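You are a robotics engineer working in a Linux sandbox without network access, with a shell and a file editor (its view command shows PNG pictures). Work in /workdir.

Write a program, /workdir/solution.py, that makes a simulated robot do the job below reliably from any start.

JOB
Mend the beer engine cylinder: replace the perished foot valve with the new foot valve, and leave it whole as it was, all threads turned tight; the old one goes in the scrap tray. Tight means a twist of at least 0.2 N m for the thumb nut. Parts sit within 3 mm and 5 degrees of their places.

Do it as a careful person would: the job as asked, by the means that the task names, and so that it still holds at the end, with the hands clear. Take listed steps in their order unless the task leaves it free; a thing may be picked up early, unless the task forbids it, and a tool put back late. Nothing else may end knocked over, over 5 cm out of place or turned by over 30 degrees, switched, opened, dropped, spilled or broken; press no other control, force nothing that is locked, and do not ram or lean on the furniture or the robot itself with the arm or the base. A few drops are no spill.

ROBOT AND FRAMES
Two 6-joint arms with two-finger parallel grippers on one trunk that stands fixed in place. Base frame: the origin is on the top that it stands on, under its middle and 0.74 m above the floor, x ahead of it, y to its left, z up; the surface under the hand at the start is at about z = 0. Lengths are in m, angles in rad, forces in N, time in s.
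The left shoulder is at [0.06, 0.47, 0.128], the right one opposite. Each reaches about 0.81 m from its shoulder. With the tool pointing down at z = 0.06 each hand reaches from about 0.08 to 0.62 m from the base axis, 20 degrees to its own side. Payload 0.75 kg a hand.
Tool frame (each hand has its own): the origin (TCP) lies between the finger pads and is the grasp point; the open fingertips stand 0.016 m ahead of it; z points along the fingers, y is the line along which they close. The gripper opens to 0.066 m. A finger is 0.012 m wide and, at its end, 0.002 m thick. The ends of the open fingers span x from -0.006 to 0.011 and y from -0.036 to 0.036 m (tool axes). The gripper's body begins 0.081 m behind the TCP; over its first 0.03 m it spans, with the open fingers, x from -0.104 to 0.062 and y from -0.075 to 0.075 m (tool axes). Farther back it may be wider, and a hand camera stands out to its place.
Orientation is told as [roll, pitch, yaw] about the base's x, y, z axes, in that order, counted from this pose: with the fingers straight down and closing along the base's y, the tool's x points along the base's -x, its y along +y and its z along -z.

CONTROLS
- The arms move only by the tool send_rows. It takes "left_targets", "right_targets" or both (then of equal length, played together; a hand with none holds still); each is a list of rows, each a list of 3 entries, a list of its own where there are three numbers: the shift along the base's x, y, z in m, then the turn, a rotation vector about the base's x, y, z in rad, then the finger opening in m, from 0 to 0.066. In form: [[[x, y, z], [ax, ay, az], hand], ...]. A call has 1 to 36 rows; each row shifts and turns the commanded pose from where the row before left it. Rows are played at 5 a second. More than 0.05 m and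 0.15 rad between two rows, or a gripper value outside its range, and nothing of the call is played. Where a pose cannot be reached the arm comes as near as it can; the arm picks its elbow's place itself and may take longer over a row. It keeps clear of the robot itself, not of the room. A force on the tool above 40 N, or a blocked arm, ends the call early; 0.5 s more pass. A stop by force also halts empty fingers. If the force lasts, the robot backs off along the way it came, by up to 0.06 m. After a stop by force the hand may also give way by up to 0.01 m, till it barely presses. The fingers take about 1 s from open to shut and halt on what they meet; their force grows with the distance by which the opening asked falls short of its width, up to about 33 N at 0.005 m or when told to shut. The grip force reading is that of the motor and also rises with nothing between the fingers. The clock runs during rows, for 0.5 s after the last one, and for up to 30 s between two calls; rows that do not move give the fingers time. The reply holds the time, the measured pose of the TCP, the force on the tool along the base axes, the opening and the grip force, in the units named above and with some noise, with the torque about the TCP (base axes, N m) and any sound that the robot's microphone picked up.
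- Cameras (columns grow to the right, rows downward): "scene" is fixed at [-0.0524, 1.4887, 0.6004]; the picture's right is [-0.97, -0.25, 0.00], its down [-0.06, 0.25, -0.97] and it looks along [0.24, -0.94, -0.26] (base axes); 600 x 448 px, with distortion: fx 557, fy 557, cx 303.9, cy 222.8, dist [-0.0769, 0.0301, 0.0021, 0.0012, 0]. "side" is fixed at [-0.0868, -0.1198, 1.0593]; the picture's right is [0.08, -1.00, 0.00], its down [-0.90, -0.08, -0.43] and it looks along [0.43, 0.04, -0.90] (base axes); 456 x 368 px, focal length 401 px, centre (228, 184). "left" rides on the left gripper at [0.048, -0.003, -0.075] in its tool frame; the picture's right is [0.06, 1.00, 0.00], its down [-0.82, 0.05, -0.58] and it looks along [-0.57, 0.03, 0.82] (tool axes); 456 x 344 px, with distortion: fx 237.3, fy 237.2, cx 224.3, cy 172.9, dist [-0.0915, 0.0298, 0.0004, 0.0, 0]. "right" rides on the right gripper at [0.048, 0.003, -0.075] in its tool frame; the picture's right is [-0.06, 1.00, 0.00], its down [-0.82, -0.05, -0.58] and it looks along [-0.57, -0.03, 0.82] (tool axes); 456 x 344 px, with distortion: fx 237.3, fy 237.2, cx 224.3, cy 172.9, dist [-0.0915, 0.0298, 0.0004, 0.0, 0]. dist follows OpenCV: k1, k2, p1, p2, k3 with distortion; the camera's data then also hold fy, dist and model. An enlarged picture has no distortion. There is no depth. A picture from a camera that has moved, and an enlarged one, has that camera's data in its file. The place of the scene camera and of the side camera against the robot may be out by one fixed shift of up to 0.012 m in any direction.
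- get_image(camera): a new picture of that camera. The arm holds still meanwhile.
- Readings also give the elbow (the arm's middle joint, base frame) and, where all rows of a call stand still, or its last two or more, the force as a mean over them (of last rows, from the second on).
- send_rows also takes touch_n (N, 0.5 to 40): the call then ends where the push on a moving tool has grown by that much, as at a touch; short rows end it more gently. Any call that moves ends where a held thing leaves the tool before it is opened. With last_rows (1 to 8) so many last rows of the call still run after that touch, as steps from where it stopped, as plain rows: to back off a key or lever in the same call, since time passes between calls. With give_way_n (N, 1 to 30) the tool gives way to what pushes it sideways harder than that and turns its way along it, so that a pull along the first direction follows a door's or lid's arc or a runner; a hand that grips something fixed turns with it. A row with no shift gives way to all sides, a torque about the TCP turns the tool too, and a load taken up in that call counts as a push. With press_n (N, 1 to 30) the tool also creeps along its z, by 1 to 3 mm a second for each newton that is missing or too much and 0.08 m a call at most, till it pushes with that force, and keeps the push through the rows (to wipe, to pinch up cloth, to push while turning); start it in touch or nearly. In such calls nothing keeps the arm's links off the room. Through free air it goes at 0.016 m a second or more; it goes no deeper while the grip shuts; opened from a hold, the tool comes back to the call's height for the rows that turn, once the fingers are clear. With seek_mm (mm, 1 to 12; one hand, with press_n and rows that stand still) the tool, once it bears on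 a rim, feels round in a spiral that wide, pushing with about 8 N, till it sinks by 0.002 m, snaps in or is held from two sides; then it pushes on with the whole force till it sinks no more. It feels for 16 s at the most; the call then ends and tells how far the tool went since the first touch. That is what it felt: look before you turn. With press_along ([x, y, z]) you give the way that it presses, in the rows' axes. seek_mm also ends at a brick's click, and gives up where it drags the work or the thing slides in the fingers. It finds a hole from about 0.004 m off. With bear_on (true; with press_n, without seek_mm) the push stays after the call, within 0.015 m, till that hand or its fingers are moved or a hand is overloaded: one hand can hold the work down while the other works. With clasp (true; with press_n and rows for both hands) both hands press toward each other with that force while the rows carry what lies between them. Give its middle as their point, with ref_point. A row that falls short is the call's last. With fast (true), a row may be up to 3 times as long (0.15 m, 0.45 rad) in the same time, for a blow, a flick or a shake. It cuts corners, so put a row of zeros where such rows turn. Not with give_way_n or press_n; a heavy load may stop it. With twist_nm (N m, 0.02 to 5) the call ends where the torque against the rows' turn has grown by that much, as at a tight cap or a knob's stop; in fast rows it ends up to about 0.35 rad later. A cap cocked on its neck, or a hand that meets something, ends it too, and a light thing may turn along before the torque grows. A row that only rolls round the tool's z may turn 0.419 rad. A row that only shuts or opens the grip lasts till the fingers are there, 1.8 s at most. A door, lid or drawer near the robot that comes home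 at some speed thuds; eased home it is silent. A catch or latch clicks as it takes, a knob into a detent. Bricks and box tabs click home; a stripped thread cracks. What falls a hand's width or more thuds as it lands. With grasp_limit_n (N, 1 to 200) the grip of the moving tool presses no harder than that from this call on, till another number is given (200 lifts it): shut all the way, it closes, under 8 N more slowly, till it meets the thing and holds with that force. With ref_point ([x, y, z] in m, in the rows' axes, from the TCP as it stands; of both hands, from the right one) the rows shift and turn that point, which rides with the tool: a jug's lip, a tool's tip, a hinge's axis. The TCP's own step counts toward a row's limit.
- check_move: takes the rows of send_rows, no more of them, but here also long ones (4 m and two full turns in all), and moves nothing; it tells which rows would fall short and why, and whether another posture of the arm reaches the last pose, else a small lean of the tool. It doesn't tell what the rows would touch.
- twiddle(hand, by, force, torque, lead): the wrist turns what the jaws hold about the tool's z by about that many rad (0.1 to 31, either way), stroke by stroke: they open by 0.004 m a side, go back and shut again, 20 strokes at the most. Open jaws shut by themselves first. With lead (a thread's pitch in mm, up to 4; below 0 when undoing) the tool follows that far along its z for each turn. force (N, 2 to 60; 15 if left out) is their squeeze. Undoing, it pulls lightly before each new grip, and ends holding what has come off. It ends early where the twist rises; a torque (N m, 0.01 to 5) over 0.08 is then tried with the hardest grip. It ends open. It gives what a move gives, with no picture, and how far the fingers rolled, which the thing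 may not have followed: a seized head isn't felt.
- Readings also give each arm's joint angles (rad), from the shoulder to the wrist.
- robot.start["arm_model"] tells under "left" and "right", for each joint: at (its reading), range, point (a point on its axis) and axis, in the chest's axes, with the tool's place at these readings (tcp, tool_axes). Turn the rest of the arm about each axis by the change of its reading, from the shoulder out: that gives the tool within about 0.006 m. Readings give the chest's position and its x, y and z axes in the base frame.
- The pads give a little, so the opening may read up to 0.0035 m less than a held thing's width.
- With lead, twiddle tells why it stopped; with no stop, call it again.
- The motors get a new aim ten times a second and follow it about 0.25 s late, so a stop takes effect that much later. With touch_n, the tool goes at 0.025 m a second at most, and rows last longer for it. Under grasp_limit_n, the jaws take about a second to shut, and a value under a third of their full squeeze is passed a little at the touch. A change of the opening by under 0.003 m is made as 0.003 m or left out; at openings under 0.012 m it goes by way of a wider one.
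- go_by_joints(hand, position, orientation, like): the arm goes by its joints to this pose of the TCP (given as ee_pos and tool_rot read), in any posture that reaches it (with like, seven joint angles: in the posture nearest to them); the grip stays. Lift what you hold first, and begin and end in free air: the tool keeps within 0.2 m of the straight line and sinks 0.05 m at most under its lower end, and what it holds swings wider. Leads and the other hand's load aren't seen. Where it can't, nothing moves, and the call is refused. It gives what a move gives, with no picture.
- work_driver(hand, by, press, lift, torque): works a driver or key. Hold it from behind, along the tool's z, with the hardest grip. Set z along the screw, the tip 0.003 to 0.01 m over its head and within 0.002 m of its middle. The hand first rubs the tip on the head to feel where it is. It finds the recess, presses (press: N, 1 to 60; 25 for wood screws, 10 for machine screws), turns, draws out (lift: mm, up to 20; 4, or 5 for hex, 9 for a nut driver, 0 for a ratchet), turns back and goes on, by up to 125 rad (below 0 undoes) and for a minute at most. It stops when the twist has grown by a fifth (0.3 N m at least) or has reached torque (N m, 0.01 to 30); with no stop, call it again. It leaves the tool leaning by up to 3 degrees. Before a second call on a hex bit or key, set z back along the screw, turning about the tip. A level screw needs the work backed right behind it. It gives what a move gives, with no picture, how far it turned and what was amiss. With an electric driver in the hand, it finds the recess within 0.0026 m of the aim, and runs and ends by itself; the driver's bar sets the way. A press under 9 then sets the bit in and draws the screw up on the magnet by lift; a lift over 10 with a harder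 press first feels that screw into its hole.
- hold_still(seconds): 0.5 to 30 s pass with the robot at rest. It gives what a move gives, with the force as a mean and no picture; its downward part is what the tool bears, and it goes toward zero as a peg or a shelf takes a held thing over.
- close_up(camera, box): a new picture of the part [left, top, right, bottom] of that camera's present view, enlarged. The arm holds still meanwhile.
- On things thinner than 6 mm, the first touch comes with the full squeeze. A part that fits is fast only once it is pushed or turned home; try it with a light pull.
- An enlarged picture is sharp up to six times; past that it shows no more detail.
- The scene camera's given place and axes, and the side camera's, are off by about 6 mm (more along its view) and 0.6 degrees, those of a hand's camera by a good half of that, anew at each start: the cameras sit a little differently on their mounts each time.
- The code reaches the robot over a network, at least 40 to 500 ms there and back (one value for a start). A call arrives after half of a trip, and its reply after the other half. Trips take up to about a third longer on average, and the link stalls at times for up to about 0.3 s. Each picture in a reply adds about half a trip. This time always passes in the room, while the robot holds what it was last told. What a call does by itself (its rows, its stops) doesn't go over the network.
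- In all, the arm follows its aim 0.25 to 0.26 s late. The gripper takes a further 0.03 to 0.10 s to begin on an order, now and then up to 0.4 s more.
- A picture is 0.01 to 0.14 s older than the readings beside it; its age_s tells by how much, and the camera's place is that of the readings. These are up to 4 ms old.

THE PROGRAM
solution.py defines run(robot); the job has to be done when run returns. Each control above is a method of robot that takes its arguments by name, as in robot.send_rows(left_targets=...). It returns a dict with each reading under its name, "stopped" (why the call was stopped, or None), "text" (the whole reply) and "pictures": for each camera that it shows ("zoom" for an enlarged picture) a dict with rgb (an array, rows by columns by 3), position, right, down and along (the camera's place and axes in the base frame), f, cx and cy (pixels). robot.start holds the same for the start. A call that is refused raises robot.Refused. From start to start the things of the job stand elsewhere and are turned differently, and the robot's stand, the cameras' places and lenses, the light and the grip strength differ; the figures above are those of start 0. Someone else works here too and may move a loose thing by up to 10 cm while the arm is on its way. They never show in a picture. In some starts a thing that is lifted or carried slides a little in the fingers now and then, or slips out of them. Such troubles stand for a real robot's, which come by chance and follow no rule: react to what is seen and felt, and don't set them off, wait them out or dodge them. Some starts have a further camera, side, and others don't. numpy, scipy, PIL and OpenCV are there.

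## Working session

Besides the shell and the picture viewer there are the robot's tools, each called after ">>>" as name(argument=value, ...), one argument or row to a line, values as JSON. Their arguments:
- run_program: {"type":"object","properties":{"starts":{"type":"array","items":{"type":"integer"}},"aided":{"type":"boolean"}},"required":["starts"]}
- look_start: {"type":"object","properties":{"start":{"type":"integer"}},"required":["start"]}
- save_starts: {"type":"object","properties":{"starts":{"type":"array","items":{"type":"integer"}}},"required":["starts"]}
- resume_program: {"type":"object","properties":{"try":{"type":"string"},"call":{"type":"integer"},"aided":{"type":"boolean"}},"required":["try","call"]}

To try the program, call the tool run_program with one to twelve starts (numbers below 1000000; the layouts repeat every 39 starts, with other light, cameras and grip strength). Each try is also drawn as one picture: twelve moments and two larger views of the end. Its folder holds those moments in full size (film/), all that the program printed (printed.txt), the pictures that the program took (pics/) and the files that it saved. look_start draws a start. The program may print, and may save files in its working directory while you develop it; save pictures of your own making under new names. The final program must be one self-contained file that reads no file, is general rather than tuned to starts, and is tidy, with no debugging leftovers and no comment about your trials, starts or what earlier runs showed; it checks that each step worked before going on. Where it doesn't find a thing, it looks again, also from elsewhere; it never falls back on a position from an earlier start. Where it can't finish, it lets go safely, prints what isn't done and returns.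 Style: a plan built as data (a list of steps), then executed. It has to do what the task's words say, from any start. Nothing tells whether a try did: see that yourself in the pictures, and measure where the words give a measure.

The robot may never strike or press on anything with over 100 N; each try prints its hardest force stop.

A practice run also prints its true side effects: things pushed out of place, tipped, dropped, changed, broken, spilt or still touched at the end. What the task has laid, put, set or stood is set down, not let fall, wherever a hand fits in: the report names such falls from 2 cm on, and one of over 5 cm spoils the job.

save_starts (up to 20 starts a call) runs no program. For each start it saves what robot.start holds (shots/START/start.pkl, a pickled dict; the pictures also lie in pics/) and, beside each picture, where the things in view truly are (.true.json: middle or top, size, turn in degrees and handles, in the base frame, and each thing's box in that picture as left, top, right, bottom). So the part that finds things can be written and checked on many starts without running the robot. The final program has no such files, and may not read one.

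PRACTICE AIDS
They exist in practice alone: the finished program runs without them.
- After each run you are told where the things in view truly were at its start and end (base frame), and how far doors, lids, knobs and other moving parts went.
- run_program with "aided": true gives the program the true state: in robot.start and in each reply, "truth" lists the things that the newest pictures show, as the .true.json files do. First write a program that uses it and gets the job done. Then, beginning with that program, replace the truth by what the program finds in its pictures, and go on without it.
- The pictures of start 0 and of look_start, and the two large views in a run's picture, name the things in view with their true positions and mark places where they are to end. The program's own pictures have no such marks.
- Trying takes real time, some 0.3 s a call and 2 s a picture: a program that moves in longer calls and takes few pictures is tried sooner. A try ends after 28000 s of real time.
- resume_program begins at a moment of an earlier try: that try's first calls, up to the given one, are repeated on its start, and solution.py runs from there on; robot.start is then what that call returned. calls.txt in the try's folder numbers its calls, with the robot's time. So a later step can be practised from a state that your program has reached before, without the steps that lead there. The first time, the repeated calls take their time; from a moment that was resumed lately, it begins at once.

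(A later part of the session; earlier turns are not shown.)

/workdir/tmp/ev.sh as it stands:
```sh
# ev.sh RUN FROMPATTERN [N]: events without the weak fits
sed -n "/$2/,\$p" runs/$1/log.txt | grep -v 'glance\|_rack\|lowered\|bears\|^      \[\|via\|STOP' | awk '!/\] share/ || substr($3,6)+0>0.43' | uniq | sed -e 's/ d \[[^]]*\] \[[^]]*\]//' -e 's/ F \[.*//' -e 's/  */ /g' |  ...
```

>>> run_program(
  starts=[439,440,441,442,443,444,445,446,447,448,449,450],
)

```text
start 439: the program ran to its end; ended at 1037 s after 779 calls; force stops 0; side effects: none; picture: runs/071_start439/film.png
truly, at the start (base frame, m): foot valve middle [0.373, 0.349, 0.017], turned -88.0 degrees; valve cage middle [0.303, 0.171, 0.047], turned -84.0 degrees; steel barrel middle [0.303, 0.171, 0.097], turned -84.0 degrees; piston middle [0.303, 0.171, 0.136], turned -84.0 degrees; top cover middle [0.303, 0.171, 0.165], turned -84.0 degrees; thumb nut middle [0.298, 0.221, 0.172], turned -84.0 degrees; thumb nut middle [0.309, 0.121, 0.172], turned -84.0 degrees; scrap tray top [0.429, -0.028, 0.004], turned -156.0 degrees; tasting glass middle [0.353, -0.634, 0.035], turned 96.0 degrees; tasting glass middle [0.44, -0.624, 0.035], turned 96.0 degrees; coil spring middle [0.365, -0.225, 0.037], turned 96.0 degrees; tasting glass middle [0.528, -0.614, 0.035], turned 96.0 degrees; valve spindle middle [0.422, -0.218, 0.043], turned 96.0 degrees; sealing ring middle [0.358, -0.167, 0.033], turned 96.0 degrees; red miniature middle [0.536, -0.699, 0.053], turned -84.0 degrees; measure badge middle [0.416, -0.163, 0.022], turned -84.0 degrees
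truly, at the end (base frame, m): foot valve middle [0.304, 0.172, 0.035], turned -88.0 degrees; valve cage middle [0.303, 0.171, 0.047], turned -83.0 degrees; steel barrel middle [0.303, 0.171, 0.097], turned -83.0 degrees; piston middle [0.303, 0.171, 0.136], turned -83.0 degrees; top cover middle [0.303, 0.172, 0.165], turned -84.0 degrees; thumb nut middle [0.298, 0.221, 0.172], turned 177.0 degrees; thumb nut middle [0.309, 0.121, 0.172], turned 1.0 degrees; perished foot valve middle [0.415, -0.048, 0.016], turned -63.0 degrees; scrap tray top [0.429, -0.029, 0.004], turned -156.0 degrees; tasting glass middle [0.353, -0.634, 0.035], turned 96.0 degrees; tasting glass middle [0.44, -0.624, 0.035], turned 96.0 degrees; coil spring middle [0.365, -0.225, 0.037], turned 96.0 degrees; valve spindle middle [0.422, -0.218, 0.043], turned 96.0 degrees; tasting glass middle [0.528, -0.614, 0.035], turned 96.0 degrees; sealing ring middle [0.358, -0.167, 0.033], turned 96.0 degrees; red miniature middle [0.536, -0.699, 0.053], turned -84.0 degrees
The cylinder is whole again with its new valve, and the old one is in the scrap tray.

start 440: the program ran to its end; ended at 1297 s after 866 calls; force stops 0; side effects: none; picture: runs/071_start440/film.png
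truly, at the start (base frame, m): foot valve middle [0.481, 0.232, 0.014], turned 168.0 degrees; valve cage middle [0.305, 0.184, 0.047], turned -97.0 degrees; steel barrel middle [0.305, 0.184, 0.097], turned -97.0 degrees; piston middle [0.305, 0.184, 0.136], turned -97.0 degrees; top cover middle [0.305, 0.184, 0.165], turned -97.0 degrees; thumb nut middle [0.31, 0.234, 0.172], turned -97.0 degrees; thumb nut middle [0.299, 0.134, 0.172], turned -97.0 degrees; scrap tray top [0.447, 0.054, 0.004], turned -88.0 degrees; leaflet middle [0.56, -0.37, 0.133], turned -97.0 degrees; tasting glass middle [0.345, -0.631, 0.035], turned 83.0 degrees; tasting glass middle [0.258, -0.621, 0.035], turned 83.0 degrees; red miniature middle [0.334, -0.716, 0.053], turned -97.0 degrees; valve spindle middle [0.332, -0.222, 0.043], turned 83.0 degrees; tasting glass middle [0.171, -0.611, 0.035], turned 83.0 degrees; coil spring middle [0.275, -0.215, 0.037], turned 83.0 degrees; measure badge middle [0.339, -0.166, 0.022], turned -97.0 degrees
truly, at the end (base frame, m): foot valve middle [0.304, 0.184, 0.035], turned 26.0 degrees; valve cage middle [0.304, 0.185, 0.047], turned -99.0 degrees; steel barrel middle [0.304, 0.185, 0.097], turned -97.0 degrees; piston middle [0.304, 0.185, 0.136], turned -97.0 degrees; top cover middle [0.304, 0.185, 0.165], turned -97.0 degrees; thumb nut middle [0.31, 0.234, 0.172], turned 35.0 degrees; thumb nut middle [0.299, 0.134, 0.172], turned -24.0 degrees; perished foot valve middle [0.446, 0.054, 0.021], turned -51.0 degrees; scrap tray top [0.447, 0.054, 0.004], turned -88.0 degrees; leaflet middle [0.56, -0.37, 0.133], turned -97.0 degrees; tasting glass middle [0.345, -0.631, 0.035], turned 83.0 degrees; tasting glass middle [0.258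, -0.621, 0.035], turned 83.0 degrees; red miniature middle [0.334, -0.716, 0.053], turned -97.0 degrees; valve spindle middle [0.332, -0.222, 0.043], turned 83.0 degrees; tasting glass middle [0.171, -0.611, 0.035], turned 83.0 degrees; coil spring middle [0.275, -0.215, 0.037], turned 83.0 degrees
The cylinder is whole again with its new valve, and the old one is in the scrap tray.

start 441: the program ran to its end; ended at 1290 s after 876 calls; force stops 0; side effects: none; picture: runs/071_start441/film.png
truly, at the start (base frame, m): foot valve middle [0.198, 0.271, 0.017], turned 145.0 degrees; steel barrel middle [0.286, 0.2, 0.097], turned -85.0 degrees; piston middle [0.286, 0.2, 0.136], turned -85.0 degrees; top cover middle [0.286, 0.2, 0.165], turned -85.0 degrees; thumb nut middle [0.282, 0.249, 0.172], turned -85.0 degrees; thumb nut middle [0.291, 0.15, 0.172], turned -85.0 degrees; scrap tray top [0.404, 0.285, 0.004], turned 115.0 degrees; tasting glass middle [0.319, -0.606, 0.035], turned 95.0 degrees; tasting glass middle [0.407, -0.598, 0.035], turned 95.0 degrees; scrap tray middle [0.404, 0.285, 0.013], turned 115.0 degrees; tasting glass middle [0.494, -0.59, 0.035], turned 95.0 degrees; red miniature middle [0.501, -0.675, 0.053], turned -85.0 degrees; coil spring middle [0.339, -0.197, 0.037], turned 95.0 degrees; leaflet middle [0.584, 0.235, 0.133], turned -86.0 degrees; valve spindle middle [0.397, -0.192, 0.043], turned 95.0 degrees; blue miniature middle [0.507, -0.74, 0.053], turned -85.0 degrees
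truly, at the end (base frame, m): foot valve middle [0.285, 0.2, 0.035], turned 166.0 degrees; valve cage middle [0.285, 0.199, 0.047], turned -85.0 degrees; steel barrel middle [0.286, 0.199, 0.097], turned -85.0 degrees; piston middle [0.286, 0.2, 0.136], turned -85.0 degrees; top cover middle [0.286, 0.2, 0.165], turned -85.0 degrees; thumb nut middle [0.282, 0.249, 0.172], turned 148.0 degrees; thumb nut middle [0.291, 0.15, 0.172], turned 21.0 degrees; perished foot valve middle [0.404, 0.284, 0.021], turned -33.0 degrees; scrap tray top [0.403, 0.286, 0.004], turned 115.0 degrees; tasting glass middle [0.319, -0.606, 0.035], turned 95.0 degrees; tasting glass middle [0.407, -0.598, 0.035], turned 95.0 degrees; scrap tray middle [0.403, 0.286, 0.013], turned 115.0 degrees; tasting glass middle [0.494, -0.59, 0.035], turned 95.0 degrees; red miniature middle [0.501, -0.675, 0.053], turned -85.0 degrees; coil spring middle [0.339, -0.197, 0.037], turned 95.0 degrees; valve spindle middle [0.397, -0.192, 0.043], turned 95.0 degrees
Trouble while trying to fit the new valve: the fingers did not get the new valve
Trouble while trying to fit the new valve: the hand has no room at the new valve
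Trouble while trying to run the right nut down: the arm was stopped (stopped in row 8 (left hand): the held thing left the tool; the commanded pose is now the measured one)
The cylinder is whole again with its new valve, and the old one is in the scrap tray.

start 442: the program ran to its end; ended at 1267 s after 852 calls; force stops 0; side effects: none; picture: runs/071_start442/film.png
truly, at the start (base frame, m): foot valve middle [0.537, 0.376, 0.017], turned 60.0 degrees; valve cage middle [0.285, 0.168, 0.047], turned -96.0 degrees; steel barrel middle [0.285, 0.168, 0.097], turned -96.0 degrees; piston middle [0.285, 0.168, 0.136], turned -96.0 degrees; top cover middle [0.285, 0.168, 0.165], turned -96.0 degrees; thumb nut middle [0.29, 0.217, 0.172], turned -96.0 degrees; thumb nut middle [0.28, 0.118, 0.172], turned -96.0 degrees; scrap tray top [0.383, -0.016, 0.004], turned -119.0 degrees; leaflet middle [0.551, -0.381, 0.133], turned -96.0 degrees; tasting glass middle [0.341, -0.647, 0.035], turned 84.0 degrees; tasting glass middle [0.253, -0.638, 0.035], turned 84.0 degrees; valve spindle middle [0.32, -0.238, 0.043], turned 84.0 degrees; coil spring middle [0.262, -0.232, 0.037], turned 84.0 degrees; measure badge middle [0.326, -0.182, 0.022], turned -96.0 degrees; sealing ring middle [0.268, -0.174, 0.033], turned 84.0 degrees
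truly, at the end (base frame, m): foot valve middle [0.284, 0.168, 0.035], turned -2.0 degrees; steel barrel middle [0.284, 0.169, 0.097], turned -95.0 degrees; piston middle [0.285, 0.168, 0.136], turned -96.0 degrees; top cover middle [0.285, 0.168, 0.165], turned -96.0 degrees; thumb nut middle [0.29, 0.217, 0.172], turned 138.0 degrees; thumb nut middle [0.28, 0.118, 0.172], turned -24.0 degrees; perished foot valve middle [0.371, 0.003, 0.018], turned 179.0 degrees; scrap tray top [0.383, -0.016, 0.004], turned -119.0 degrees; leaflet middle [0.551, -0.381, 0.133], turned -96.0 degrees; tasting glass middle [0.341, -0.647, 0.035], turned 84.0 degrees; tasting glass middle [0.253, -0.638, 0.035], turned 84.0 degrees; valve spindle middle [0.32, -0.238, 0.043], turned 84.0 degrees; coil spring middle [0.262, -0.232, 0.037], turned 84.0 degrees; measure badge middle [0.326, -0.182, 0.022], turned -96.0 degrees; sealing ring middle [0.268, -0.174, 0.033], turned 84.0 degrees
Trouble while trying to run the left nut down: the arm was stopped (stopped in row 9 (left hand): the held thing left the tool; the commanded pose is now the measured one)
The cylinder is whole again with its new valve, and the old one is in the scrap tray.

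start 443: the program ran to its end; ended at 1035 s after 793 calls; force stops 0; side effects: none; picture: runs/071_start443/film.png
truly, at the start (base frame, m): foot valve middle [0.399, 0.034, 0.017], turned -66.0 degrees; steel barrel middle [0.305, 0.166, 0.097], turned -90.0 degrees; piston middle [0.305, 0.166, 0.136], turned -90.0 degrees; top cover middle [0.305, 0.166, 0.165], turned -90.0 degrees; thumb nut middle [0.305, 0.216, 0.172], turned -90.0 degrees; thumb nut middle [0.304, 0.116, 0.172], turned -90.0 degrees; scrap tray top [0.381, -0.061, 0.004], turned -89.0 degrees; tasting glass middle [0.262, -0.638, 0.035], turned 90.0 degrees; tasting glass middle [0.35, -0.639, 0.035], turned 90.0 degrees; tasting glass middle [0.438, -0.639, 0.035], turned 90.0 degrees; coil spring middle [0.32, -0.234, 0.037], turned 90.0 degrees; valve spindle middle [0.378, -0.234, 0.043], turned 90.0 degrees; red miniature middle [0.437, -0.724, 0.053], turned -90.0 degrees; leaflet middle [0.622, -0.354, 0.133], turned -90.0 degrees; sealing ring middle [0.321, -0.176, 0.033], turned 90.0 degrees; measure badge middle [0.379, -0.178, 0.022], turned -90.0 degrees
truly, at the end (base frame, m): foot valve middle [0.305, 0.167, 0.035], turned -67.0 degrees; valve cage middle [0.305, 0.166, 0.047], turned -90.0 degrees; steel barrel middle [0.305, 0.167, 0.097], turned -89.0 degrees; piston middle [0.305, 0.168, 0.136], turned -89.0 degrees; top cover middle [0.305, 0.167, 0.165], turned -90.0 degrees; thumb nut middle [0.305, 0.216, 0.172], turned -79.0 degrees; thumb nut middle [0.304, 0.116, 0.172], turned 11.0 degrees; perished foot valve middle [0.365, -0.041, 0.018], turned 145.0 degrees; scrap tray top [0.381, -0.061, 0.004], turned -89.0 degrees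; tasting glass middle [0.262, -0.638, 0.035], turned 90.0 degrees; tasting glass middle [0.35, -0.639, 0.035], turned 90.0 degrees; tasting glass middle [0.438, -0.639, 0.035], turned 90.0 degrees; coil spring middle [0.32, -0.234, 0.037], turned 90.0 degrees; valve spindle middle [0.378, -0.234, 0.043], turned 90.0 degrees; red miniature middle [0.437, -0.724, 0.053], turned -90.0 degrees; leaflet middle [0.622, -0.354, 0.133], turned -90.0 degrees
Trouble while trying to run the left nut down: the arm was stopped (stopped in row 1 (left hand): the held thing left the tool; the commanded pose is now the measured one)
The cylinder is whole again with its new valve, and the old one is in the scrap tray.

start 444: the program ran to its end; ended at 1104 s after 807 calls; force stops 0; side effects: none; picture: runs/071_start444/film.png
truly, at the start (base frame, m): foot valve middle [0.199, 0.282, 0.017], turned 172.0 degrees; valve cage middle [0.262, 0.152, 0.047], turned -89.0 degrees; steel barrel middle [0.262, 0.152, 0.097], turned -89.0 degrees; piston middle [0.262, 0.151, 0.136], turned -89.0 degrees; top cover middle [0.262, 0.152, 0.165], turned -89.0 degrees; thumb nut middle [0.261, 0.201, 0.172], turned -89.0 degrees; thumb nut middle [0.264, 0.102, 0.172], turned -89.0 degrees; scrap tray top [0.378, 0.01, 0.004], turned -56.0 degrees; tasting glass middle [0.33, -0.652, 0.035], turned 91.0 degrees; tasting glass middle [0.242, -0.654, 0.035], turned 91.0 degrees; valve spindle middle [0.347, -0.247, 0.043], turned 91.0 degrees; coil spring middle [0.289, -0.248, 0.037], turned 91.0 degrees; tasting glass middle [0.418, -0.65, 0.035], turned 91.0 degrees; leaflet middle [0.594, -0.36, 0.133], turned -89.0 degrees; red miniature middle [0.419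, -0.735, 0.053], turned -89.0 degrees; sealing ring middle [0.288, -0.19, 0.033], turned 91.0 degrees
truly, at the end (base frame, m): foot valve middle [0.263, 0.152, 0.035], turned 134.0 degrees; valve cage middle [0.263, 0.151, 0.047], turned -89.0 degrees; steel barrel middle [0.262, 0.153, 0.098], turned -89.0 degrees; piston middle [0.262, 0.152, 0.136], turned -92.0 degrees; top cover middle [0.262, 0.152, 0.165], turned -89.0 degrees; thumb nut middle [0.261, 0.202, 0.172], turned 102.0 degrees; thumb nut middle [0.264, 0.102, 0.172], turned 151.0 degrees; perished foot valve middle [0.379, 0.01, 0.021], turned -88.0 degrees; scrap tray top [0.378, 0.01, 0.004], turned -56.0 degrees; tasting glass middle [0.33, -0.652, 0.035], turned 91.0 degrees; tasting glass middle [0.242, -0.654, 0.035], turned 91.0 degrees; valve spindle middle [0.347, -0.247, 0.043], turned 91.0 degrees; coil spring middle [0.289, -0.248, 0.037], turned 91.0 degrees; tasting glass middle [0.418, -0.65, 0.035], turned 91.0 degrees; leaflet middle [0.594, -0.36, 0.133], turned -89.0 degrees; red miniature middle [0.419, -0.735, 0.053], turned -89.0 degrees
The cylinder is whole again with its new valve, and the old one is in the scrap tray.

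start 445: the program ran to its end; ended at 995 s after 757 calls; force stops 0; side effects: none; picture: runs/071_start445/film.png
truly, at the start (base frame, m): foot valve middle [0.356, 0.308, 0.017], turned 61.0 degrees; valve cage middle [0.252, 0.194, 0.047], turned -90.0 degrees; steel barrel middle [0.252, 0.194, 0.097], turned -90.0 degrees; piston middle [0.252, 0.194, 0.136], turned -90.0 degrees; top cover middle [0.252, 0.194, 0.165], turned -90.0 degrees; thumb nut middle [0.252, 0.244, 0.172], turned -90.0 degrees; thumb nut middle [0.252, 0.144, 0.172], turned -90.0 degrees; scrap tray top [0.322, -0.056, 0.004], turned -84.0 degrees; tasting glass middle [0.301, -0.611, 0.035], turned 90.0 degrees; tasting glass middle [0.213, -0.611, 0.035], turned 90.0 degrees; tasting glass middle [0.389, -0.611, 0.035], turned 90.0 degrees; red miniature middle [0.388, -0.696, 0.053], turned -90.0 degrees; leaflet middle [0.571, -0.326, 0.133], turned -90.0 degrees; valve spindle middle [0.327, -0.206, 0.043], turned 90.0 degrees; coil spring middle [0.269, -0.206, 0.037], turned 90.0 degrees; blue miniature middle [0.389, -0.762, 0.053], turned -90.0 degrees
truly, at the end (base frame, m): foot valve middle [0.251, 0.194, 0.035], turned 25.0 degrees; steel barrel middle [0.252, 0.194, 0.097], turned -90.0 degrees; piston middle [0.252, 0.195, 0.136], turned -90.0 degrees; top cover middle [0.252, 0.194, 0.165], turned -90.0 degrees; thumb nut middle [0.252, 0.244, 0.172], turned -44.0 degrees; thumb nut middle [0.252, 0.144, 0.172], turned 2.0 degrees; perished foot valve middle [0.321, -0.037, 0.021], turned -97.0 degrees; scrap tray top [0.322, -0.057, 0.004], turned -84.0 degrees; tasting glass middle [0.301, -0.611, 0.035], turned 90.0 degrees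; tasting glass middle [0.213, -0.611, 0.035], turned 90.0 degrees; tasting glass middle [0.389, -0.611, 0.035], turned 90.0 degrees; red miniature middle [0.388, -0.696, 0.053], turned -90.0 degrees; leaflet middle [0.571, -0.326, 0.133], turned -90.0 degrees; valve spindle middle [0.327, -0.206, 0.043], turned 90.0 degrees; coil spring middle [0.269, -0.206, 0.037], turned 90.0 degrees; blue miniature middle [0.389, -0.762, 0.053], turned -90.0 degrees
The cylinder is whole again with its new valve, and the old one is in the scrap tray.

start 446: the program ran to its end; ended at 1003 s after 750 calls; force stops 0; side effects: none; picture: runs/071_start446/film.png
truly, at the start (base frame, m): foot valve middle [0.294, 0.319, 0.017], turned -180.0 degrees; valve cage middle [0.251, 0.19, 0.047], turned -89.0 degrees; steel barrel middle [0.251, 0.19, 0.097], turned -89.0 degrees; piston middle [0.251, 0.19, 0.136], turned -89.0 degrees; top cover middle [0.251, 0.19, 0.165], turned -89.0 degrees; thumb nut middle [0.25, 0.24, 0.172], turned -89.0 degrees; thumb nut middle [0.253, 0.14, 0.172], turned -89.0 degrees; scrap tray top [0.331, 0.038, 0.004], turned 112.0 degrees; tasting glass middle [0.318, -0.614, 0.035], turned 91.0 degrees; tasting glass middle [0.23, -0.616, 0.035], turned 91.0 degrees; tasting glass middle [0.406, -0.612, 0.035], turned 91.0 degrees; red miniature middle [0.407, -0.697, 0.053], turned -89.0 degrees; valve spindle middle [0.336, -0.208, 0.043], turned 91.0 degrees; coil spring middle [0.278, -0.209, 0.037], turned 91.0 degrees; leaflet middle [0.582, -0.322, 0.133], turned -89.0 degrees; blue miniature middle [0.409, -0.763, 0.053], turned -89.0 degrees
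truly, at the end (base frame, m): foot valve middle [0.252, 0.191, 0.035], turned 105.0 degrees; valve cage middle [0.25, 0.19, 0.047], turned -89.0 degrees; steel barrel middle [0.251, 0.191, 0.097], turned -88.0 degrees; piston middle [0.251, 0.191, 0.136], turned -88.0 degrees; top cover middle [0.251, 0.191, 0.165], turned -89.0 degrees; thumb nut middle [0.25, 0.24, 0.172], turned -81.0 degrees; thumb nut middle [0.253, 0.14, 0.172], turned 22.0 degrees; perished foot valve middle [0.33, 0.035, 0.021], turned -91.0 degrees; scrap tray top [0.331, 0.038, 0.004], turned 112.0 degrees; tasting glass middle [0.318, -0.614, 0.035], turned 91.0 degrees; tasting glass middle [0.23, -0.616, 0.035], turned 91.0 degrees; tasting glass middle [0.406, -0.612, 0.035], turned 91.0 degrees; red miniature middle [0.407, -0.697, 0.053], turned -89.0 degrees; valve spindle middle [0.336, -0.208, 0.043], turned 91.0 degrees; coil spring middle [0.278, -0.209, 0.037], turned 91.0 degrees; leaflet middle [0.582, -0.322, 0.133], turned -89.0 degrees
The cylinder is whole again with its new valve, and the old one is in the scrap tray.

start 447: the program ran to its end; ended at 876 s after 575 calls; force stops 0; side effects: cylinder barrel on the floor; picture: runs/071_start447/film.png
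truly, at the start (base frame, m): foot valve middle [0.212, 0.326, 0.017], turned -70.0 degrees; valve cage middle [0.221, 0.187, 0.047], turned -85.0 degrees; steel barrel middle [0.221, 0.187, 0.097], turned -85.0 degrees; piston middle [0.221, 0.187, 0.136], turned -85.0 degrees; top cover middle [0.221, 0.187, 0.165], turned -85.0 degrees; thumb nut middle [0.217, 0.237, 0.172], turned -85.0 degrees; thumb nut middle [0.225, 0.138, 0.172], turned -85.0 degrees; scrap tray top [0.313, -0.046, 0.004], turned -95.0 degrees; tasting glass middle [0.335, -0.611, 0.035], turned 95.0 degrees; tasting glass middle [0.247, -0.618, 0.035], turned 95.0 degrees; tasting glass middle [0.422, -0.604, 0.035], turned 95.0 degrees; red miniature middle [0.428, -0.689, 0.053], turned -85.0 degrees; leaflet middle [0.538, 0.194, 0.133], turned -82.0 degrees; valve spindle middle [0.328, -0.205, 0.043], turned 95.0 degrees; coil spring middle [0.271, -0.21, 0.037], turned 95.0 degrees; leaflet middle [0.581, -0.305, 0.133], turned -85.0 degrees
truly, at the end (base frame, m): foot valve middle [0.22, 0.187, 0.035], turned -127.0 degrees; valve cage middle [0.22, 0.187, 0.047], turned -57.0 degrees; steel barrel middle [-0.964, 0.221, -0.712], turned -11.0 degrees; piston middle [0.049, 0.293, 0.016], turned -25.0 degrees; top cover middle [0.158, 0.012, 0.016], turned -85.0 degrees; thumb nut middle [0.081, 0.173, 0.007], turned -164.0 degrees; thumb nut middle [0.091, 0.108, 0.007], turned -49.0 degrees; perished foot valve middle [0.314, -0.048, 0.021], turned -8.0 degrees; scrap tray top [0.313, -0.046, 0.004], turned -95.0 degrees; tasting glass middle [0.335, -0.611, 0.035], turned 95.0 degrees; tasting glass middle [0.247, -0.618, 0.035], turned 95.0 degrees; tasting glass middle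 [0.422, -0.604, 0.035], turned 95.0 degrees; red miniature middle [0.428, -0.689, 0.053], turned -85.0 degrees; leaflet middle [0.538, 0.194, 0.133], turned -82.0 degrees; valve spindle middle [0.328, -0.205, 0.043], turned 95.0 degrees; coil spring middle [0.271, -0.21, 0.037], turned 95.0 degrees
Trouble while trying to take out the valve cage: the arm was stopped (stopped in row 9 (left hand): the held thing left the tool; the commanded pose is now the measured one)
Trouble while trying to put back the barrel: the arm was stopped (stopped in row 15 (left hand): the arm was blocked (upper arm on something outside); the commanded pose is now the measured one)
Trouble while trying to put back the barrel: the arm was stopped (stopped in row 17 (left hand): the arm was blocked (upper arm on something outside); the commanded pose is now the measured one)
Trouble while trying to put back the barrel: the arm was stopped (stopped in row 17 (left hand): the arm was blocked (upper arm on something outside); the commanded pose is now the measured one)
Trouble while trying to put back the barrel: the arm was stopped (stopped in row 19 (left hand): the arm was blocked (upper arm on something outside); the commanded pose is now the measured one)
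Trouble while trying to put back the barrel: no fingertip gets at the barrel
Trouble while trying to put back the barrel: no fingertip gets at the barrel
Trouble while trying to put back the barrel: no fingertip gets at the barrel
Trouble while trying to put back the barrel: no fingertip gets at the barrel
Not done: put back the barrel; put back the piston; put back the cover; run the left nut down; run the right nut down; tighten the nuts; make sure that the cylinder is whole; make sure that the perished valve is in the scrap tray; take the hand clear

start 448: the program ran to its end; ended at 1045 s after 837 calls; force stops 0; side effects: none; picture: runs/071_start448/film.png
truly, at the start (base frame, m): foot valve middle [0.514, 0.365, 0.025], turned 24.0 degrees; valve cage middle [0.322, 0.144, 0.047], turned -93.0 degrees; steel barrel middle [0.322, 0.144, 0.097], turned -93.0 degrees; piston middle [0.322, 0.144, 0.136], turned -93.0 degrees; top cover middle [0.322, 0.144, 0.165], turned -93.0 degrees; thumb nut middle [0.325, 0.194, 0.172], turned -93.0 degrees; thumb nut middle [0.32, 0.094, 0.172], turned -93.0 degrees; scrap tray top [0.296, -0.021, 0.004], turned 10.0 degrees; coil spring middle [0.318, -0.257, 0.037], turned 87.0 degrees; tasting glass middle [0.327, -0.663, 0.035], turned 87.0 degrees; valve spindle middle [0.376, -0.26, 0.043], turned 87.0 degrees; tasting glass middle [0.239, -0.658, 0.035], turned 87.0 degrees; tasting glass middle [0.415, -0.667, 0.035], turned 87.0 degrees; leaflet middle [0.612, -0.393, 0.133], turned -93.0 degrees; sealing ring middle [0.321, -0.199, 0.033], turned 87.0 degrees; measure badge middle [0.379, -0.204, 0.022], turned -93.0 degrees
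truly, at the end (base frame, m): foot valve middle [0.323, 0.144, 0.035], turned 7.0 degrees; valve cage middle [0.322, 0.144, 0.047], turned -93.0 degrees; steel barrel middle [0.322, 0.145, 0.098], turned -93.0 degrees; piston middle [0.323, 0.144, 0.136], turned -92.0 degrees; top cover middle [0.322, 0.144, 0.165], turned -93.0 degrees; thumb nut middle [0.325, 0.194, 0.172], turned 63.0 degrees; thumb nut middle [0.32, 0.094, 0.172], turned -1.0 degrees; perished foot valve middle [0.272, -0.002, 0.018], turned -145.0 degrees; scrap tray top [0.297, -0.02, 0.004], turned 10.0 degrees; coil spring middle [0.318, -0.257, 0.037], turned 87.0 degrees; tasting glass middle [0.327, -0.663, 0.035], turned 87.0 degrees; valve spindle middle [0.376, -0.26, 0.043], turned 87.0 degrees; tasting glass middle [0.239, -0.658, 0.035], turned 87.0 degrees; tasting glass middle [0.415, -0.667, 0.035], turned 87.0 degrees; leaflet middle [0.612, -0.393, 0.133], turned -93.0 degrees; sealing ring middle [0.321, -0.199, 0.033], turned 87.0 degrees
The cylinder is whole again with its new valve, and the old one is in the scrap tray.

start 449: the program ran to its end; ended at 1144 s after 783 calls; force stops 0; side effects: none; picture: runs/071_start449/film.png
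truly, at the start (base frame, m): foot valve middle [0.115, 0.221, 0.017], turned 137.0 degrees; valve cage middle [0.215, 0.168, 0.047], turned -85.0 degrees; steel barrel middle [0.215, 0.168, 0.097], turned -85.0 degrees; piston middle [0.215, 0.168, 0.136], turned -85.0 degrees; top cover middle [0.215, 0.168, 0.165], turned -85.0 degrees; thumb nut middle [0.21, 0.218, 0.172], turned -85.0 degrees; thumb nut middle [0.22, 0.119, 0.172], turned -85.0 degrees; scrap tray top [0.329, -0.001, 0.004], turned -106.0 degrees; tasting glass middle [0.337, -0.629, 0.035], turned 95.0 degrees; tasting glass middle [0.249, -0.637, 0.035], turned 95.0 degrees; leaflet middle [0.514, 0.237, 0.133], turned -86.0 degrees; tasting glass middle [0.424, -0.621, 0.035], turned 95.0 degrees; valve spindle middle [0.326, -0.223, 0.043], turned 95.0 degrees; coil spring middle [0.269, -0.228, 0.037], turned 95.0 degrees; red miniature middle [0.431, -0.705, 0.053], turned -85.0 degrees; leaflet middle [0.58, -0.32, 0.133], turned -85.0 degrees
truly, at the end (base frame, m): foot valve middle [0.214, 0.168, 0.035], turned 139.0 degrees; valve cage middle [0.215, 0.169, 0.047], turned -85.0 degrees; steel barrel middle [0.215, 0.17, 0.097], turned -85.0 degrees; piston middle [0.215, 0.169, 0.136], turned -85.0 degrees; top cover middle [0.215, 0.169, 0.165], turned -85.0 degrees; thumb nut middle [0.21, 0.218, 0.172], turned 17.0 degrees; thumb nut middle [0.22, 0.119, 0.172], turned 32.0 degrees; perished foot valve middle [0.317, -0.022, 0.018], turned -9.0 degrees; scrap tray top [0.331, 0.003, 0.004], turned -106.0 degrees; tasting glass middle [0.337, -0.629, 0.035], turned 95.0 degrees; tasting glass middle [0.249, -0.637, 0.035], turned 95.0 degrees; tasting glass middle [0.424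, -0.621, 0.035], turned 95.0 degrees; leaflet middle [0.514, 0.237, 0.133], turned -86.0 degrees; valve spindle middle [0.326, -0.223, 0.043], turned 95.0 degrees; coil spring middle [0.269, -0.228, 0.037], turned 95.0 degrees; red miniature middle [0.431, -0.705, 0.053], turned -85.0 degrees
The cylinder is whole again with its new valve, and the old one is in the scrap tray.

start 450: the program ran to its end; ended at 1081 s after 787 calls; force stops 0; side effects: none; picture: runs/071_start450/film.png
truly, at the start (base frame, m): foot valve middle [0.439, 0.235, 0.014], turned 172.0 degrees; valve cage middle [0.285, 0.164, 0.047], turned -93.0 degrees; steel barrel middle [0.285, 0.164, 0.097], turned -93.0 degrees; piston middle [0.285, 0.164, 0.136], turned -93.0 degrees; top cover middle [0.285, 0.164, 0.165], turned -93.0 degrees; thumb nut middle [0.288, 0.214, 0.172], turned -93.0 degrees; thumb nut middle [0.282, 0.114, 0.172], turned -93.0 degrees; scrap tray top [0.348, 0.017, 0.004], turned 59.0 degrees; tasting glass middle [0.288, -0.643, 0.035], turned 87.0 degrees; tasting glass middle [0.376, -0.648, 0.035], turned 87.0 degrees; tasting glass middle [0.2, -0.638, 0.035], turned 87.0 degrees; valve spindle middle [0.337, -0.24, 0.043], turned 87.0 degrees; leaflet middle [0.574, -0.373, 0.133], turned -93.0 degrees; coil spring middle [0.279, -0.237, 0.037], turned 87.0 degrees; red miniature middle [0.37, -0.733, 0.053], turned -93.0 degrees; sealing ring middle [0.283, -0.179, 0.033], turned 87.0 degrees
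truly, at the end (base frame, m): foot valve middle [0.285, 0.164, 0.035], turned 99.0 degrees; valve cage middle [0.285, 0.165, 0.047], turned -93.0 degrees; steel barrel middle [0.285, 0.165, 0.097], turned -93.0 degrees; piston middle [0.285, 0.164, 0.136], turned -94.0 degrees; top cover middle [0.285, 0.164, 0.165], turned -93.0 degrees; thumb nut middle [0.288, 0.214, 0.172], turned 88.0 degrees; thumb nut middle [0.282, 0.114, 0.172], turned -99.0 degrees; perished foot valve middle [0.349, 0.02, 0.021], turned -91.0 degrees; scrap tray top [0.348, 0.017, 0.004], turned 59.0 degrees; tasting glass middle [0.288, -0.643, 0.035], turned 87.0 degrees; tasting glass middle [0.376, -0.648, 0.035], turned 87.0 degrees; tasting glass middle [0.2, -0.638, 0.035], turned 87.0 degrees; valve spindle middle [0.337, -0.24, 0.043], turned 87.0 degrees; leaflet middle [0.574, -0.373, 0.133], turned -93.0 degrees; coil spring middle [0.279, -0.237, 0.037], turned 87.0 degrees; red miniature middle [0.37, -0.733, 0.053], turned -93.0 degrees
The cylinder is whole again with its new valve, and the old one is in the scrap tray.
```

```bash
cd /workdir && ls && ls runs | tail -15 && sh tmp/ev.sh 071_start447 '^STEP 6' 120 220
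```

```text
__pycache__
old
pics
runs
shots
solution.py
src
start0
tmp
068_start433
069_start433
070_start433
071_start439
071_start440
071_start441
071_start442
071_start443
071_start444
071_start445
071_start446
071_start447
071_start448
071_start449
071_start450
STEP 6 take off the barrel t=332 call 229 cpu 43
 choose room 0.028 clutter 0.00 yaw -90.0 lean [ 0. -0.] at [ 0. -2. 142.]
 [059_sight] share 0.81/0.72 n 133 
 [060_barrel] share 0.67/0.61 n 241 at [-0.8 0.4 39.2] tilt 0.6 yaw 0.0
 grip at t=346 off [ 0.4 0.3 -0.6] [ 0.2 -0.1 0.3]
 shut on barrel: 55.7
 [061_held] share 0.67/0.63 n 206 at [ -1.2 0.8 100.5] tilt 178.5 yaw 90.3
 choose room 0.028 clutter 0.00 yaw -119.7 lean [ 1.5 -0.3] at [-256.6 -45.1 100.5]
 [062_held] share 0.67/0.65 n 201 at [ -1.3 0.1 104. ] tilt 178.7 yaw 90.3
 SOUND heard: thud, thud
 find barrel
 [095_barrel] share 0.56/0.55 n 90 at [415.4 167.8 41. ] tilt 92.0 yaw -98.1
 [110_barrel] share 0.54/0.51 n 190 at [ 103.4 -348. 31. ] tilt 92.0 yaw 1.7
STEP 7 take out the valve cage t=512 call 320 cpu 147
 choose room 0.028 clutter 0.00 yaw -57.0 lean [-1.7 -1.1] at [ 0.8 -1.2 66.1]
 [113_sight] share 0.80/0.77 n 379 
 [114_cage] share 0.68/0.62 n 656 at [-0.7 0.9 34.1] tilt 0.1 yaw 0.0
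 grip at t=525 off [ 0.6 0.1 -1.4] [ 0.2 0.1 -0.1]
 shut on cage: 38.0
 choose room 0.028 clutter 0.00 yaw -26.8 lean [-0.9 -1.5] at [118.4 58.8 30.7]
TROUBLE the arm was stopped (stopped in row 9 (left hand): the held thing left the tool; the commanded pose is now the measured one) t 535.6 call 340 at [116.2 57.7 83.9] ['park:1910', 'put_by:1844', 'set_down:1817', 'tr
 DROPPED cage [113.8 58. 53.1]
 find cage
 [115_cage] share 0.71/0.70 n 545 at [103.3 64.1 -0.1] tilt 0.2 yaw 0.0
 [116_cage] share 0.63/0.60 n 600 at [104. 64.8 -1.6] tilt 0.3 yaw 0.0
 choose room 0.028 clutter 0.00 yaw -57.0 lean [-1.7 -1.1] at [104.7 63.6 30.7]
STEP 8 put the perished valve in the scrap tray t=546 call 347 cpu 151
 [117_tray] share 0.82/0.80 n 67 at [ 72.6 -241.6 -0. ] tilt 0.0 yaw 80.4
 choose room 0.028 clutter 0.00 yaw -57.0 lean [-1.7 -1.1] at [ 0.8 -1.2 58.1]
 [118_sight] share 0.82/0.79 n 378 
 [119_old_valve] share 0.80/0.78 n 206 at [-0.1 -0.1 17.8] tilt 0.2 yaw 0.0
 grip at t=560 off [-0.7 0. 0.1] [0.1 0.2 0. ]
 shut on old valve: 9.6
 [120_tray] share 0.82/0.76 n 45 at [ 73.1 -242.1 -0. ] tilt 0.0 yaw 81.0
 choose room 0.028 clutter 0.00 yaw 20.7 lean [-0. -0.] at [ 74.6 -241.7 44.7]
 [121_held] share 0.58/0.49 n 222 at [ 1.5 0.1 42.5] tilt 178.4 yaw 123.0
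 [122_tray] share 0.83/0.81 n 69 at [ 73.1 -241.4 -0. ] tilt 0.0 yaw 80.3
 not red 718 6762
STEP 9 fit the new valve t=582 call 377 cpu 152
 choose room 0.008 clutter 0.00 yaw 3.0 lean [ 0.1 -2. ] at [ 4.7 139.3 39. ]
 [123_new_valve] share 0.87/0.86 n 303 at [ 3. 138.5 -0.4] tilt 0.1 yaw 60.0
 grip at t=591 off [0.2 0.5 0.6] [-0. 0.1 0.1]
 shut on new valve: 9.6
 choose room 0.028 clutter 0.00 yaw -56.9 lean [-1.4 -1.1] at [ 0.7 -1.2 57.1]
 [124_held] share 0.61/0.54 n 229 at [ 2.1 -0.2 38.4] tilt 178.4 yaw 122.6
 [125_held] share 0.63/0.57 n 230 at [ 2.1 -0.3 38.3] tilt 178.4 yaw 122.1
 [126_sight] share 0.77/0.70 n 199 
 gate 0.034 try 0 t=605 off [-0.1 -0.3 0. ] [-0. 0.1 -0.1]
 in? t=606 off [ 0.2 0.6 -3.2] [-0.1 -0.2 -0.2]
 in? t=607 off [-0.1 0.1 -7.1] [-0.1 0.2 0.2]
 [127_sight] share 0.82/0.79 n 340 
 [128_new_valve] share 0.84/0.84 n 266 at [-0.8 -0.5 17.9] tilt 0.1 yaw 0.3
STEP 10 put back the valve cage t=614 call 407 cpu 154
 choose room 0.028 clutter 0.00 yaw -57.0 lean [-1.7 -1.1] at [104.7 63.6 30.7]
 [129_cage] share 0.66/0.64 n 685 at [103.4 64.3 -0.4] tilt 0.2 yaw 0.0
 grip at t=626 off [ 0.2 -0.5 -0.2] [ 0.1 -0.4 -0.3]
 shut on cage: 38.0
 choose room 0.028 clutter 0.00 yaw -57.2 lean [-1.5 -1.5] at [ 1.1 -1.8 65.9]
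 [130_held] share 0.65/0.63 n 554 at [ 3.3 -0.1 31.5] tilt 177.9 yaw 122.8
 [131_held] share 0.65/0.63 n 556 at [ 3.3 0.1 31.3] tilt 178.1 yaw 122.9
 [132_sight] share 0.83/0.81 n 195 
 gate 0.052 try 0 t=642 off [-0.2 0.1 -0.7] [ 0.1 -0.1 -0.1]
 in? t=643 off [ 0.3 -1.2 -2.9] [-0.1 -0.1 -0.1]
 in? t=644 off [-0.2 0.2 -8.1] [-0. -0.1 0. ]
 gate 0.038 try 0 t=650 off [ 0.4 -0.1 -0.4] [-0.1 0.3 -0. ]
 in? t=651 off [ 0.8 -1.4 -2.5] [-0.4 0. 0.4]
 in? t=652 off [-0.6 -0.3 -6.9] [-0.1 -0.3 -0.3]
 [133_sight] share 0.82/0.81 n 363 
 [134_cage] share 0.70/0.64 n 679 at [-0.5 -0.4 34. ] tilt 0.1 yaw 0.0
STEP 11 put back the barrel t=658 call 456 cpu 156
 choose room 0.028 clutter 0.00 yaw -0.0 lean [-26. -15.] at [ 107. -340.7 76.2]
 slide [ -0. -50. 0.] t=685 off [-0.6 1.3 2.5] [ 0.3 0.1 -0.1]
TROUBLE the arm was stopped (stopped in row 15 (left hand): the arm was blocked (upper arm on something outside); the commanded pose is now the measured one) t 688.7 call 479 at [ 114. -362.2 89. ] ['seat:1982', 'fetch:1
 [138_sight] share 0.77/0.71 n 483 
 [139_cage] share 0.73/0.71 n 638 at [-0.4 -0.3 34.2] tilt 0.1 yaw 0.0
 choose room 0.028 clutter 0.00 yaw 180.0 lean [-26. -15.] at [ 96.2 -341.4 73.4]
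 slide [ -0. -50. 0.] t=707 off [-0.3 0.4 2.8] [ 0.3 -0.2 0.1]
TROUBLE the arm was stopped (stopped in row 17 (left hand): the arm was blocked (upper arm on something outside); the commanded pose is now the measured one) t 710.7 call 490 at [ 84.1 -370.8 45.6] ['seat:1982', 'fetch:1
 find cage
 [152_cage] share 0.65/0.62 n 499 at [-0.8 -0. 33.5] tilt 0.1 yaw -0.0
 choose room 0.028 clutter 0.00 yaw 60.0 lean [-26. -15.] at [ 100.9 -338.7 73.4]
 slide [ -0. -50. 0.] t=745 off [0.6 0.3 3.3] [ 0. -0.6 -0.1]
TROUBLE the arm was stopped (stopped in row 17 (left hand): the arm was blocked (upper arm on something outside); the commanded pose is now the measured one) t 748.7 call 522 at [ 102.2 -360.8 92.8] ['seat:1982', 'fetch:
 [154_sight] share 0.77/0.71 n 492 
 [155_cage] share 0.74/0.72 n 636 at [-0.5 -0.7 34.1] tilt 0.1 yaw -0.0
 choose room 0.028 clutter 0.00 yaw 120.0 lean [-26. -15.] at [ 95.5 -339. 72. ]
 slide [ -0. -50. 0.] t=770 off [0.3 0. 2. ] [ 0.1 0. -0.1]
TROUBLE the arm was stopped (stopped in row 19 (left hand): the arm was blocked (upper arm on something outside); the commanded pose is now the measured one) t 774.4 call 532 at [ 89.6 -370.9 49.8] ['seat:1982', 'fetch:1
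 [157_sight] share 0.74/0.70 n 495 
 [158_cage] share 0.73/0.71 n 642 at [-0.5 -0.5 34. ] tilt 0.1 yaw -0.0
 choose room 0.028 clutter 0.00 yaw -60.0 lean [-45. 0.] at [ 105.1 -341.3 76.8]
 slide [ -0. -50. 0.] t=799 off [1.2 1.2 3.7] [ 0.1 -0.4 -0.1]
 slid t=804 off [ 5. -44.9 -44. ] [-0.2 -0.7 0.7]
 find barrel
 [161_barrel] share 0.49/0.45 n 84 at [ 236.8 -312.7 32.6] tilt 81.4 yaw -103.2
TROUBLE no fingertip gets at the barrel t 808.4 call 555 at [ 18.3 -264.2 191.7] ['seat:1982', 'fetch:1901', 'stand_up:1895', 'take_anyhow:1886', 'slide_out:1867']
 [163_sight] share 0.75/0.69 n 469 
 [164_cage] share 0.72/0.70 n 534 at [-0.3 -0.4 33.8] tilt 0.2 yaw -0.0
TROUBLE no fingertip gets at the barrel t 832.5 call 562 at [ 75.5 133.3 206.3] ['seat:1982', 'fetch:1901', 'stand_up:1895', 'take_anyhow:1886', 'slide_out:1867']
 [167_sight] share 0.76/0.68 n 476 
 [168_cage] share 0.73/0.72 n 556 at [-0.4 -0.3 33.6] tilt 0.3 yaw -0.0
TROUBLE no fingertip gets at the barrel t 847.4 call 567 at [ 98.7 -8.9 199.4] ['seat:1982', 'fetch:1901', 'stand_up:1895', 'take_anyhow:1886', 'slide_out:1867']
 [170_sight] share 0.76/0.69 n 468 
 [171_cage] share 0.74/0.73 n 560 at [-0.5 -0.4 33.7] tilt 0.2 yaw -0.0
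TROUBLE no fingertip gets at the barrel t 864.1 call 574 at [ 78.6 116.4 204.6] ['seat:1982', 'fetch:1901', 'stand_up:1895', 'take_anyhow:1886', 'slide_out:1867']
```

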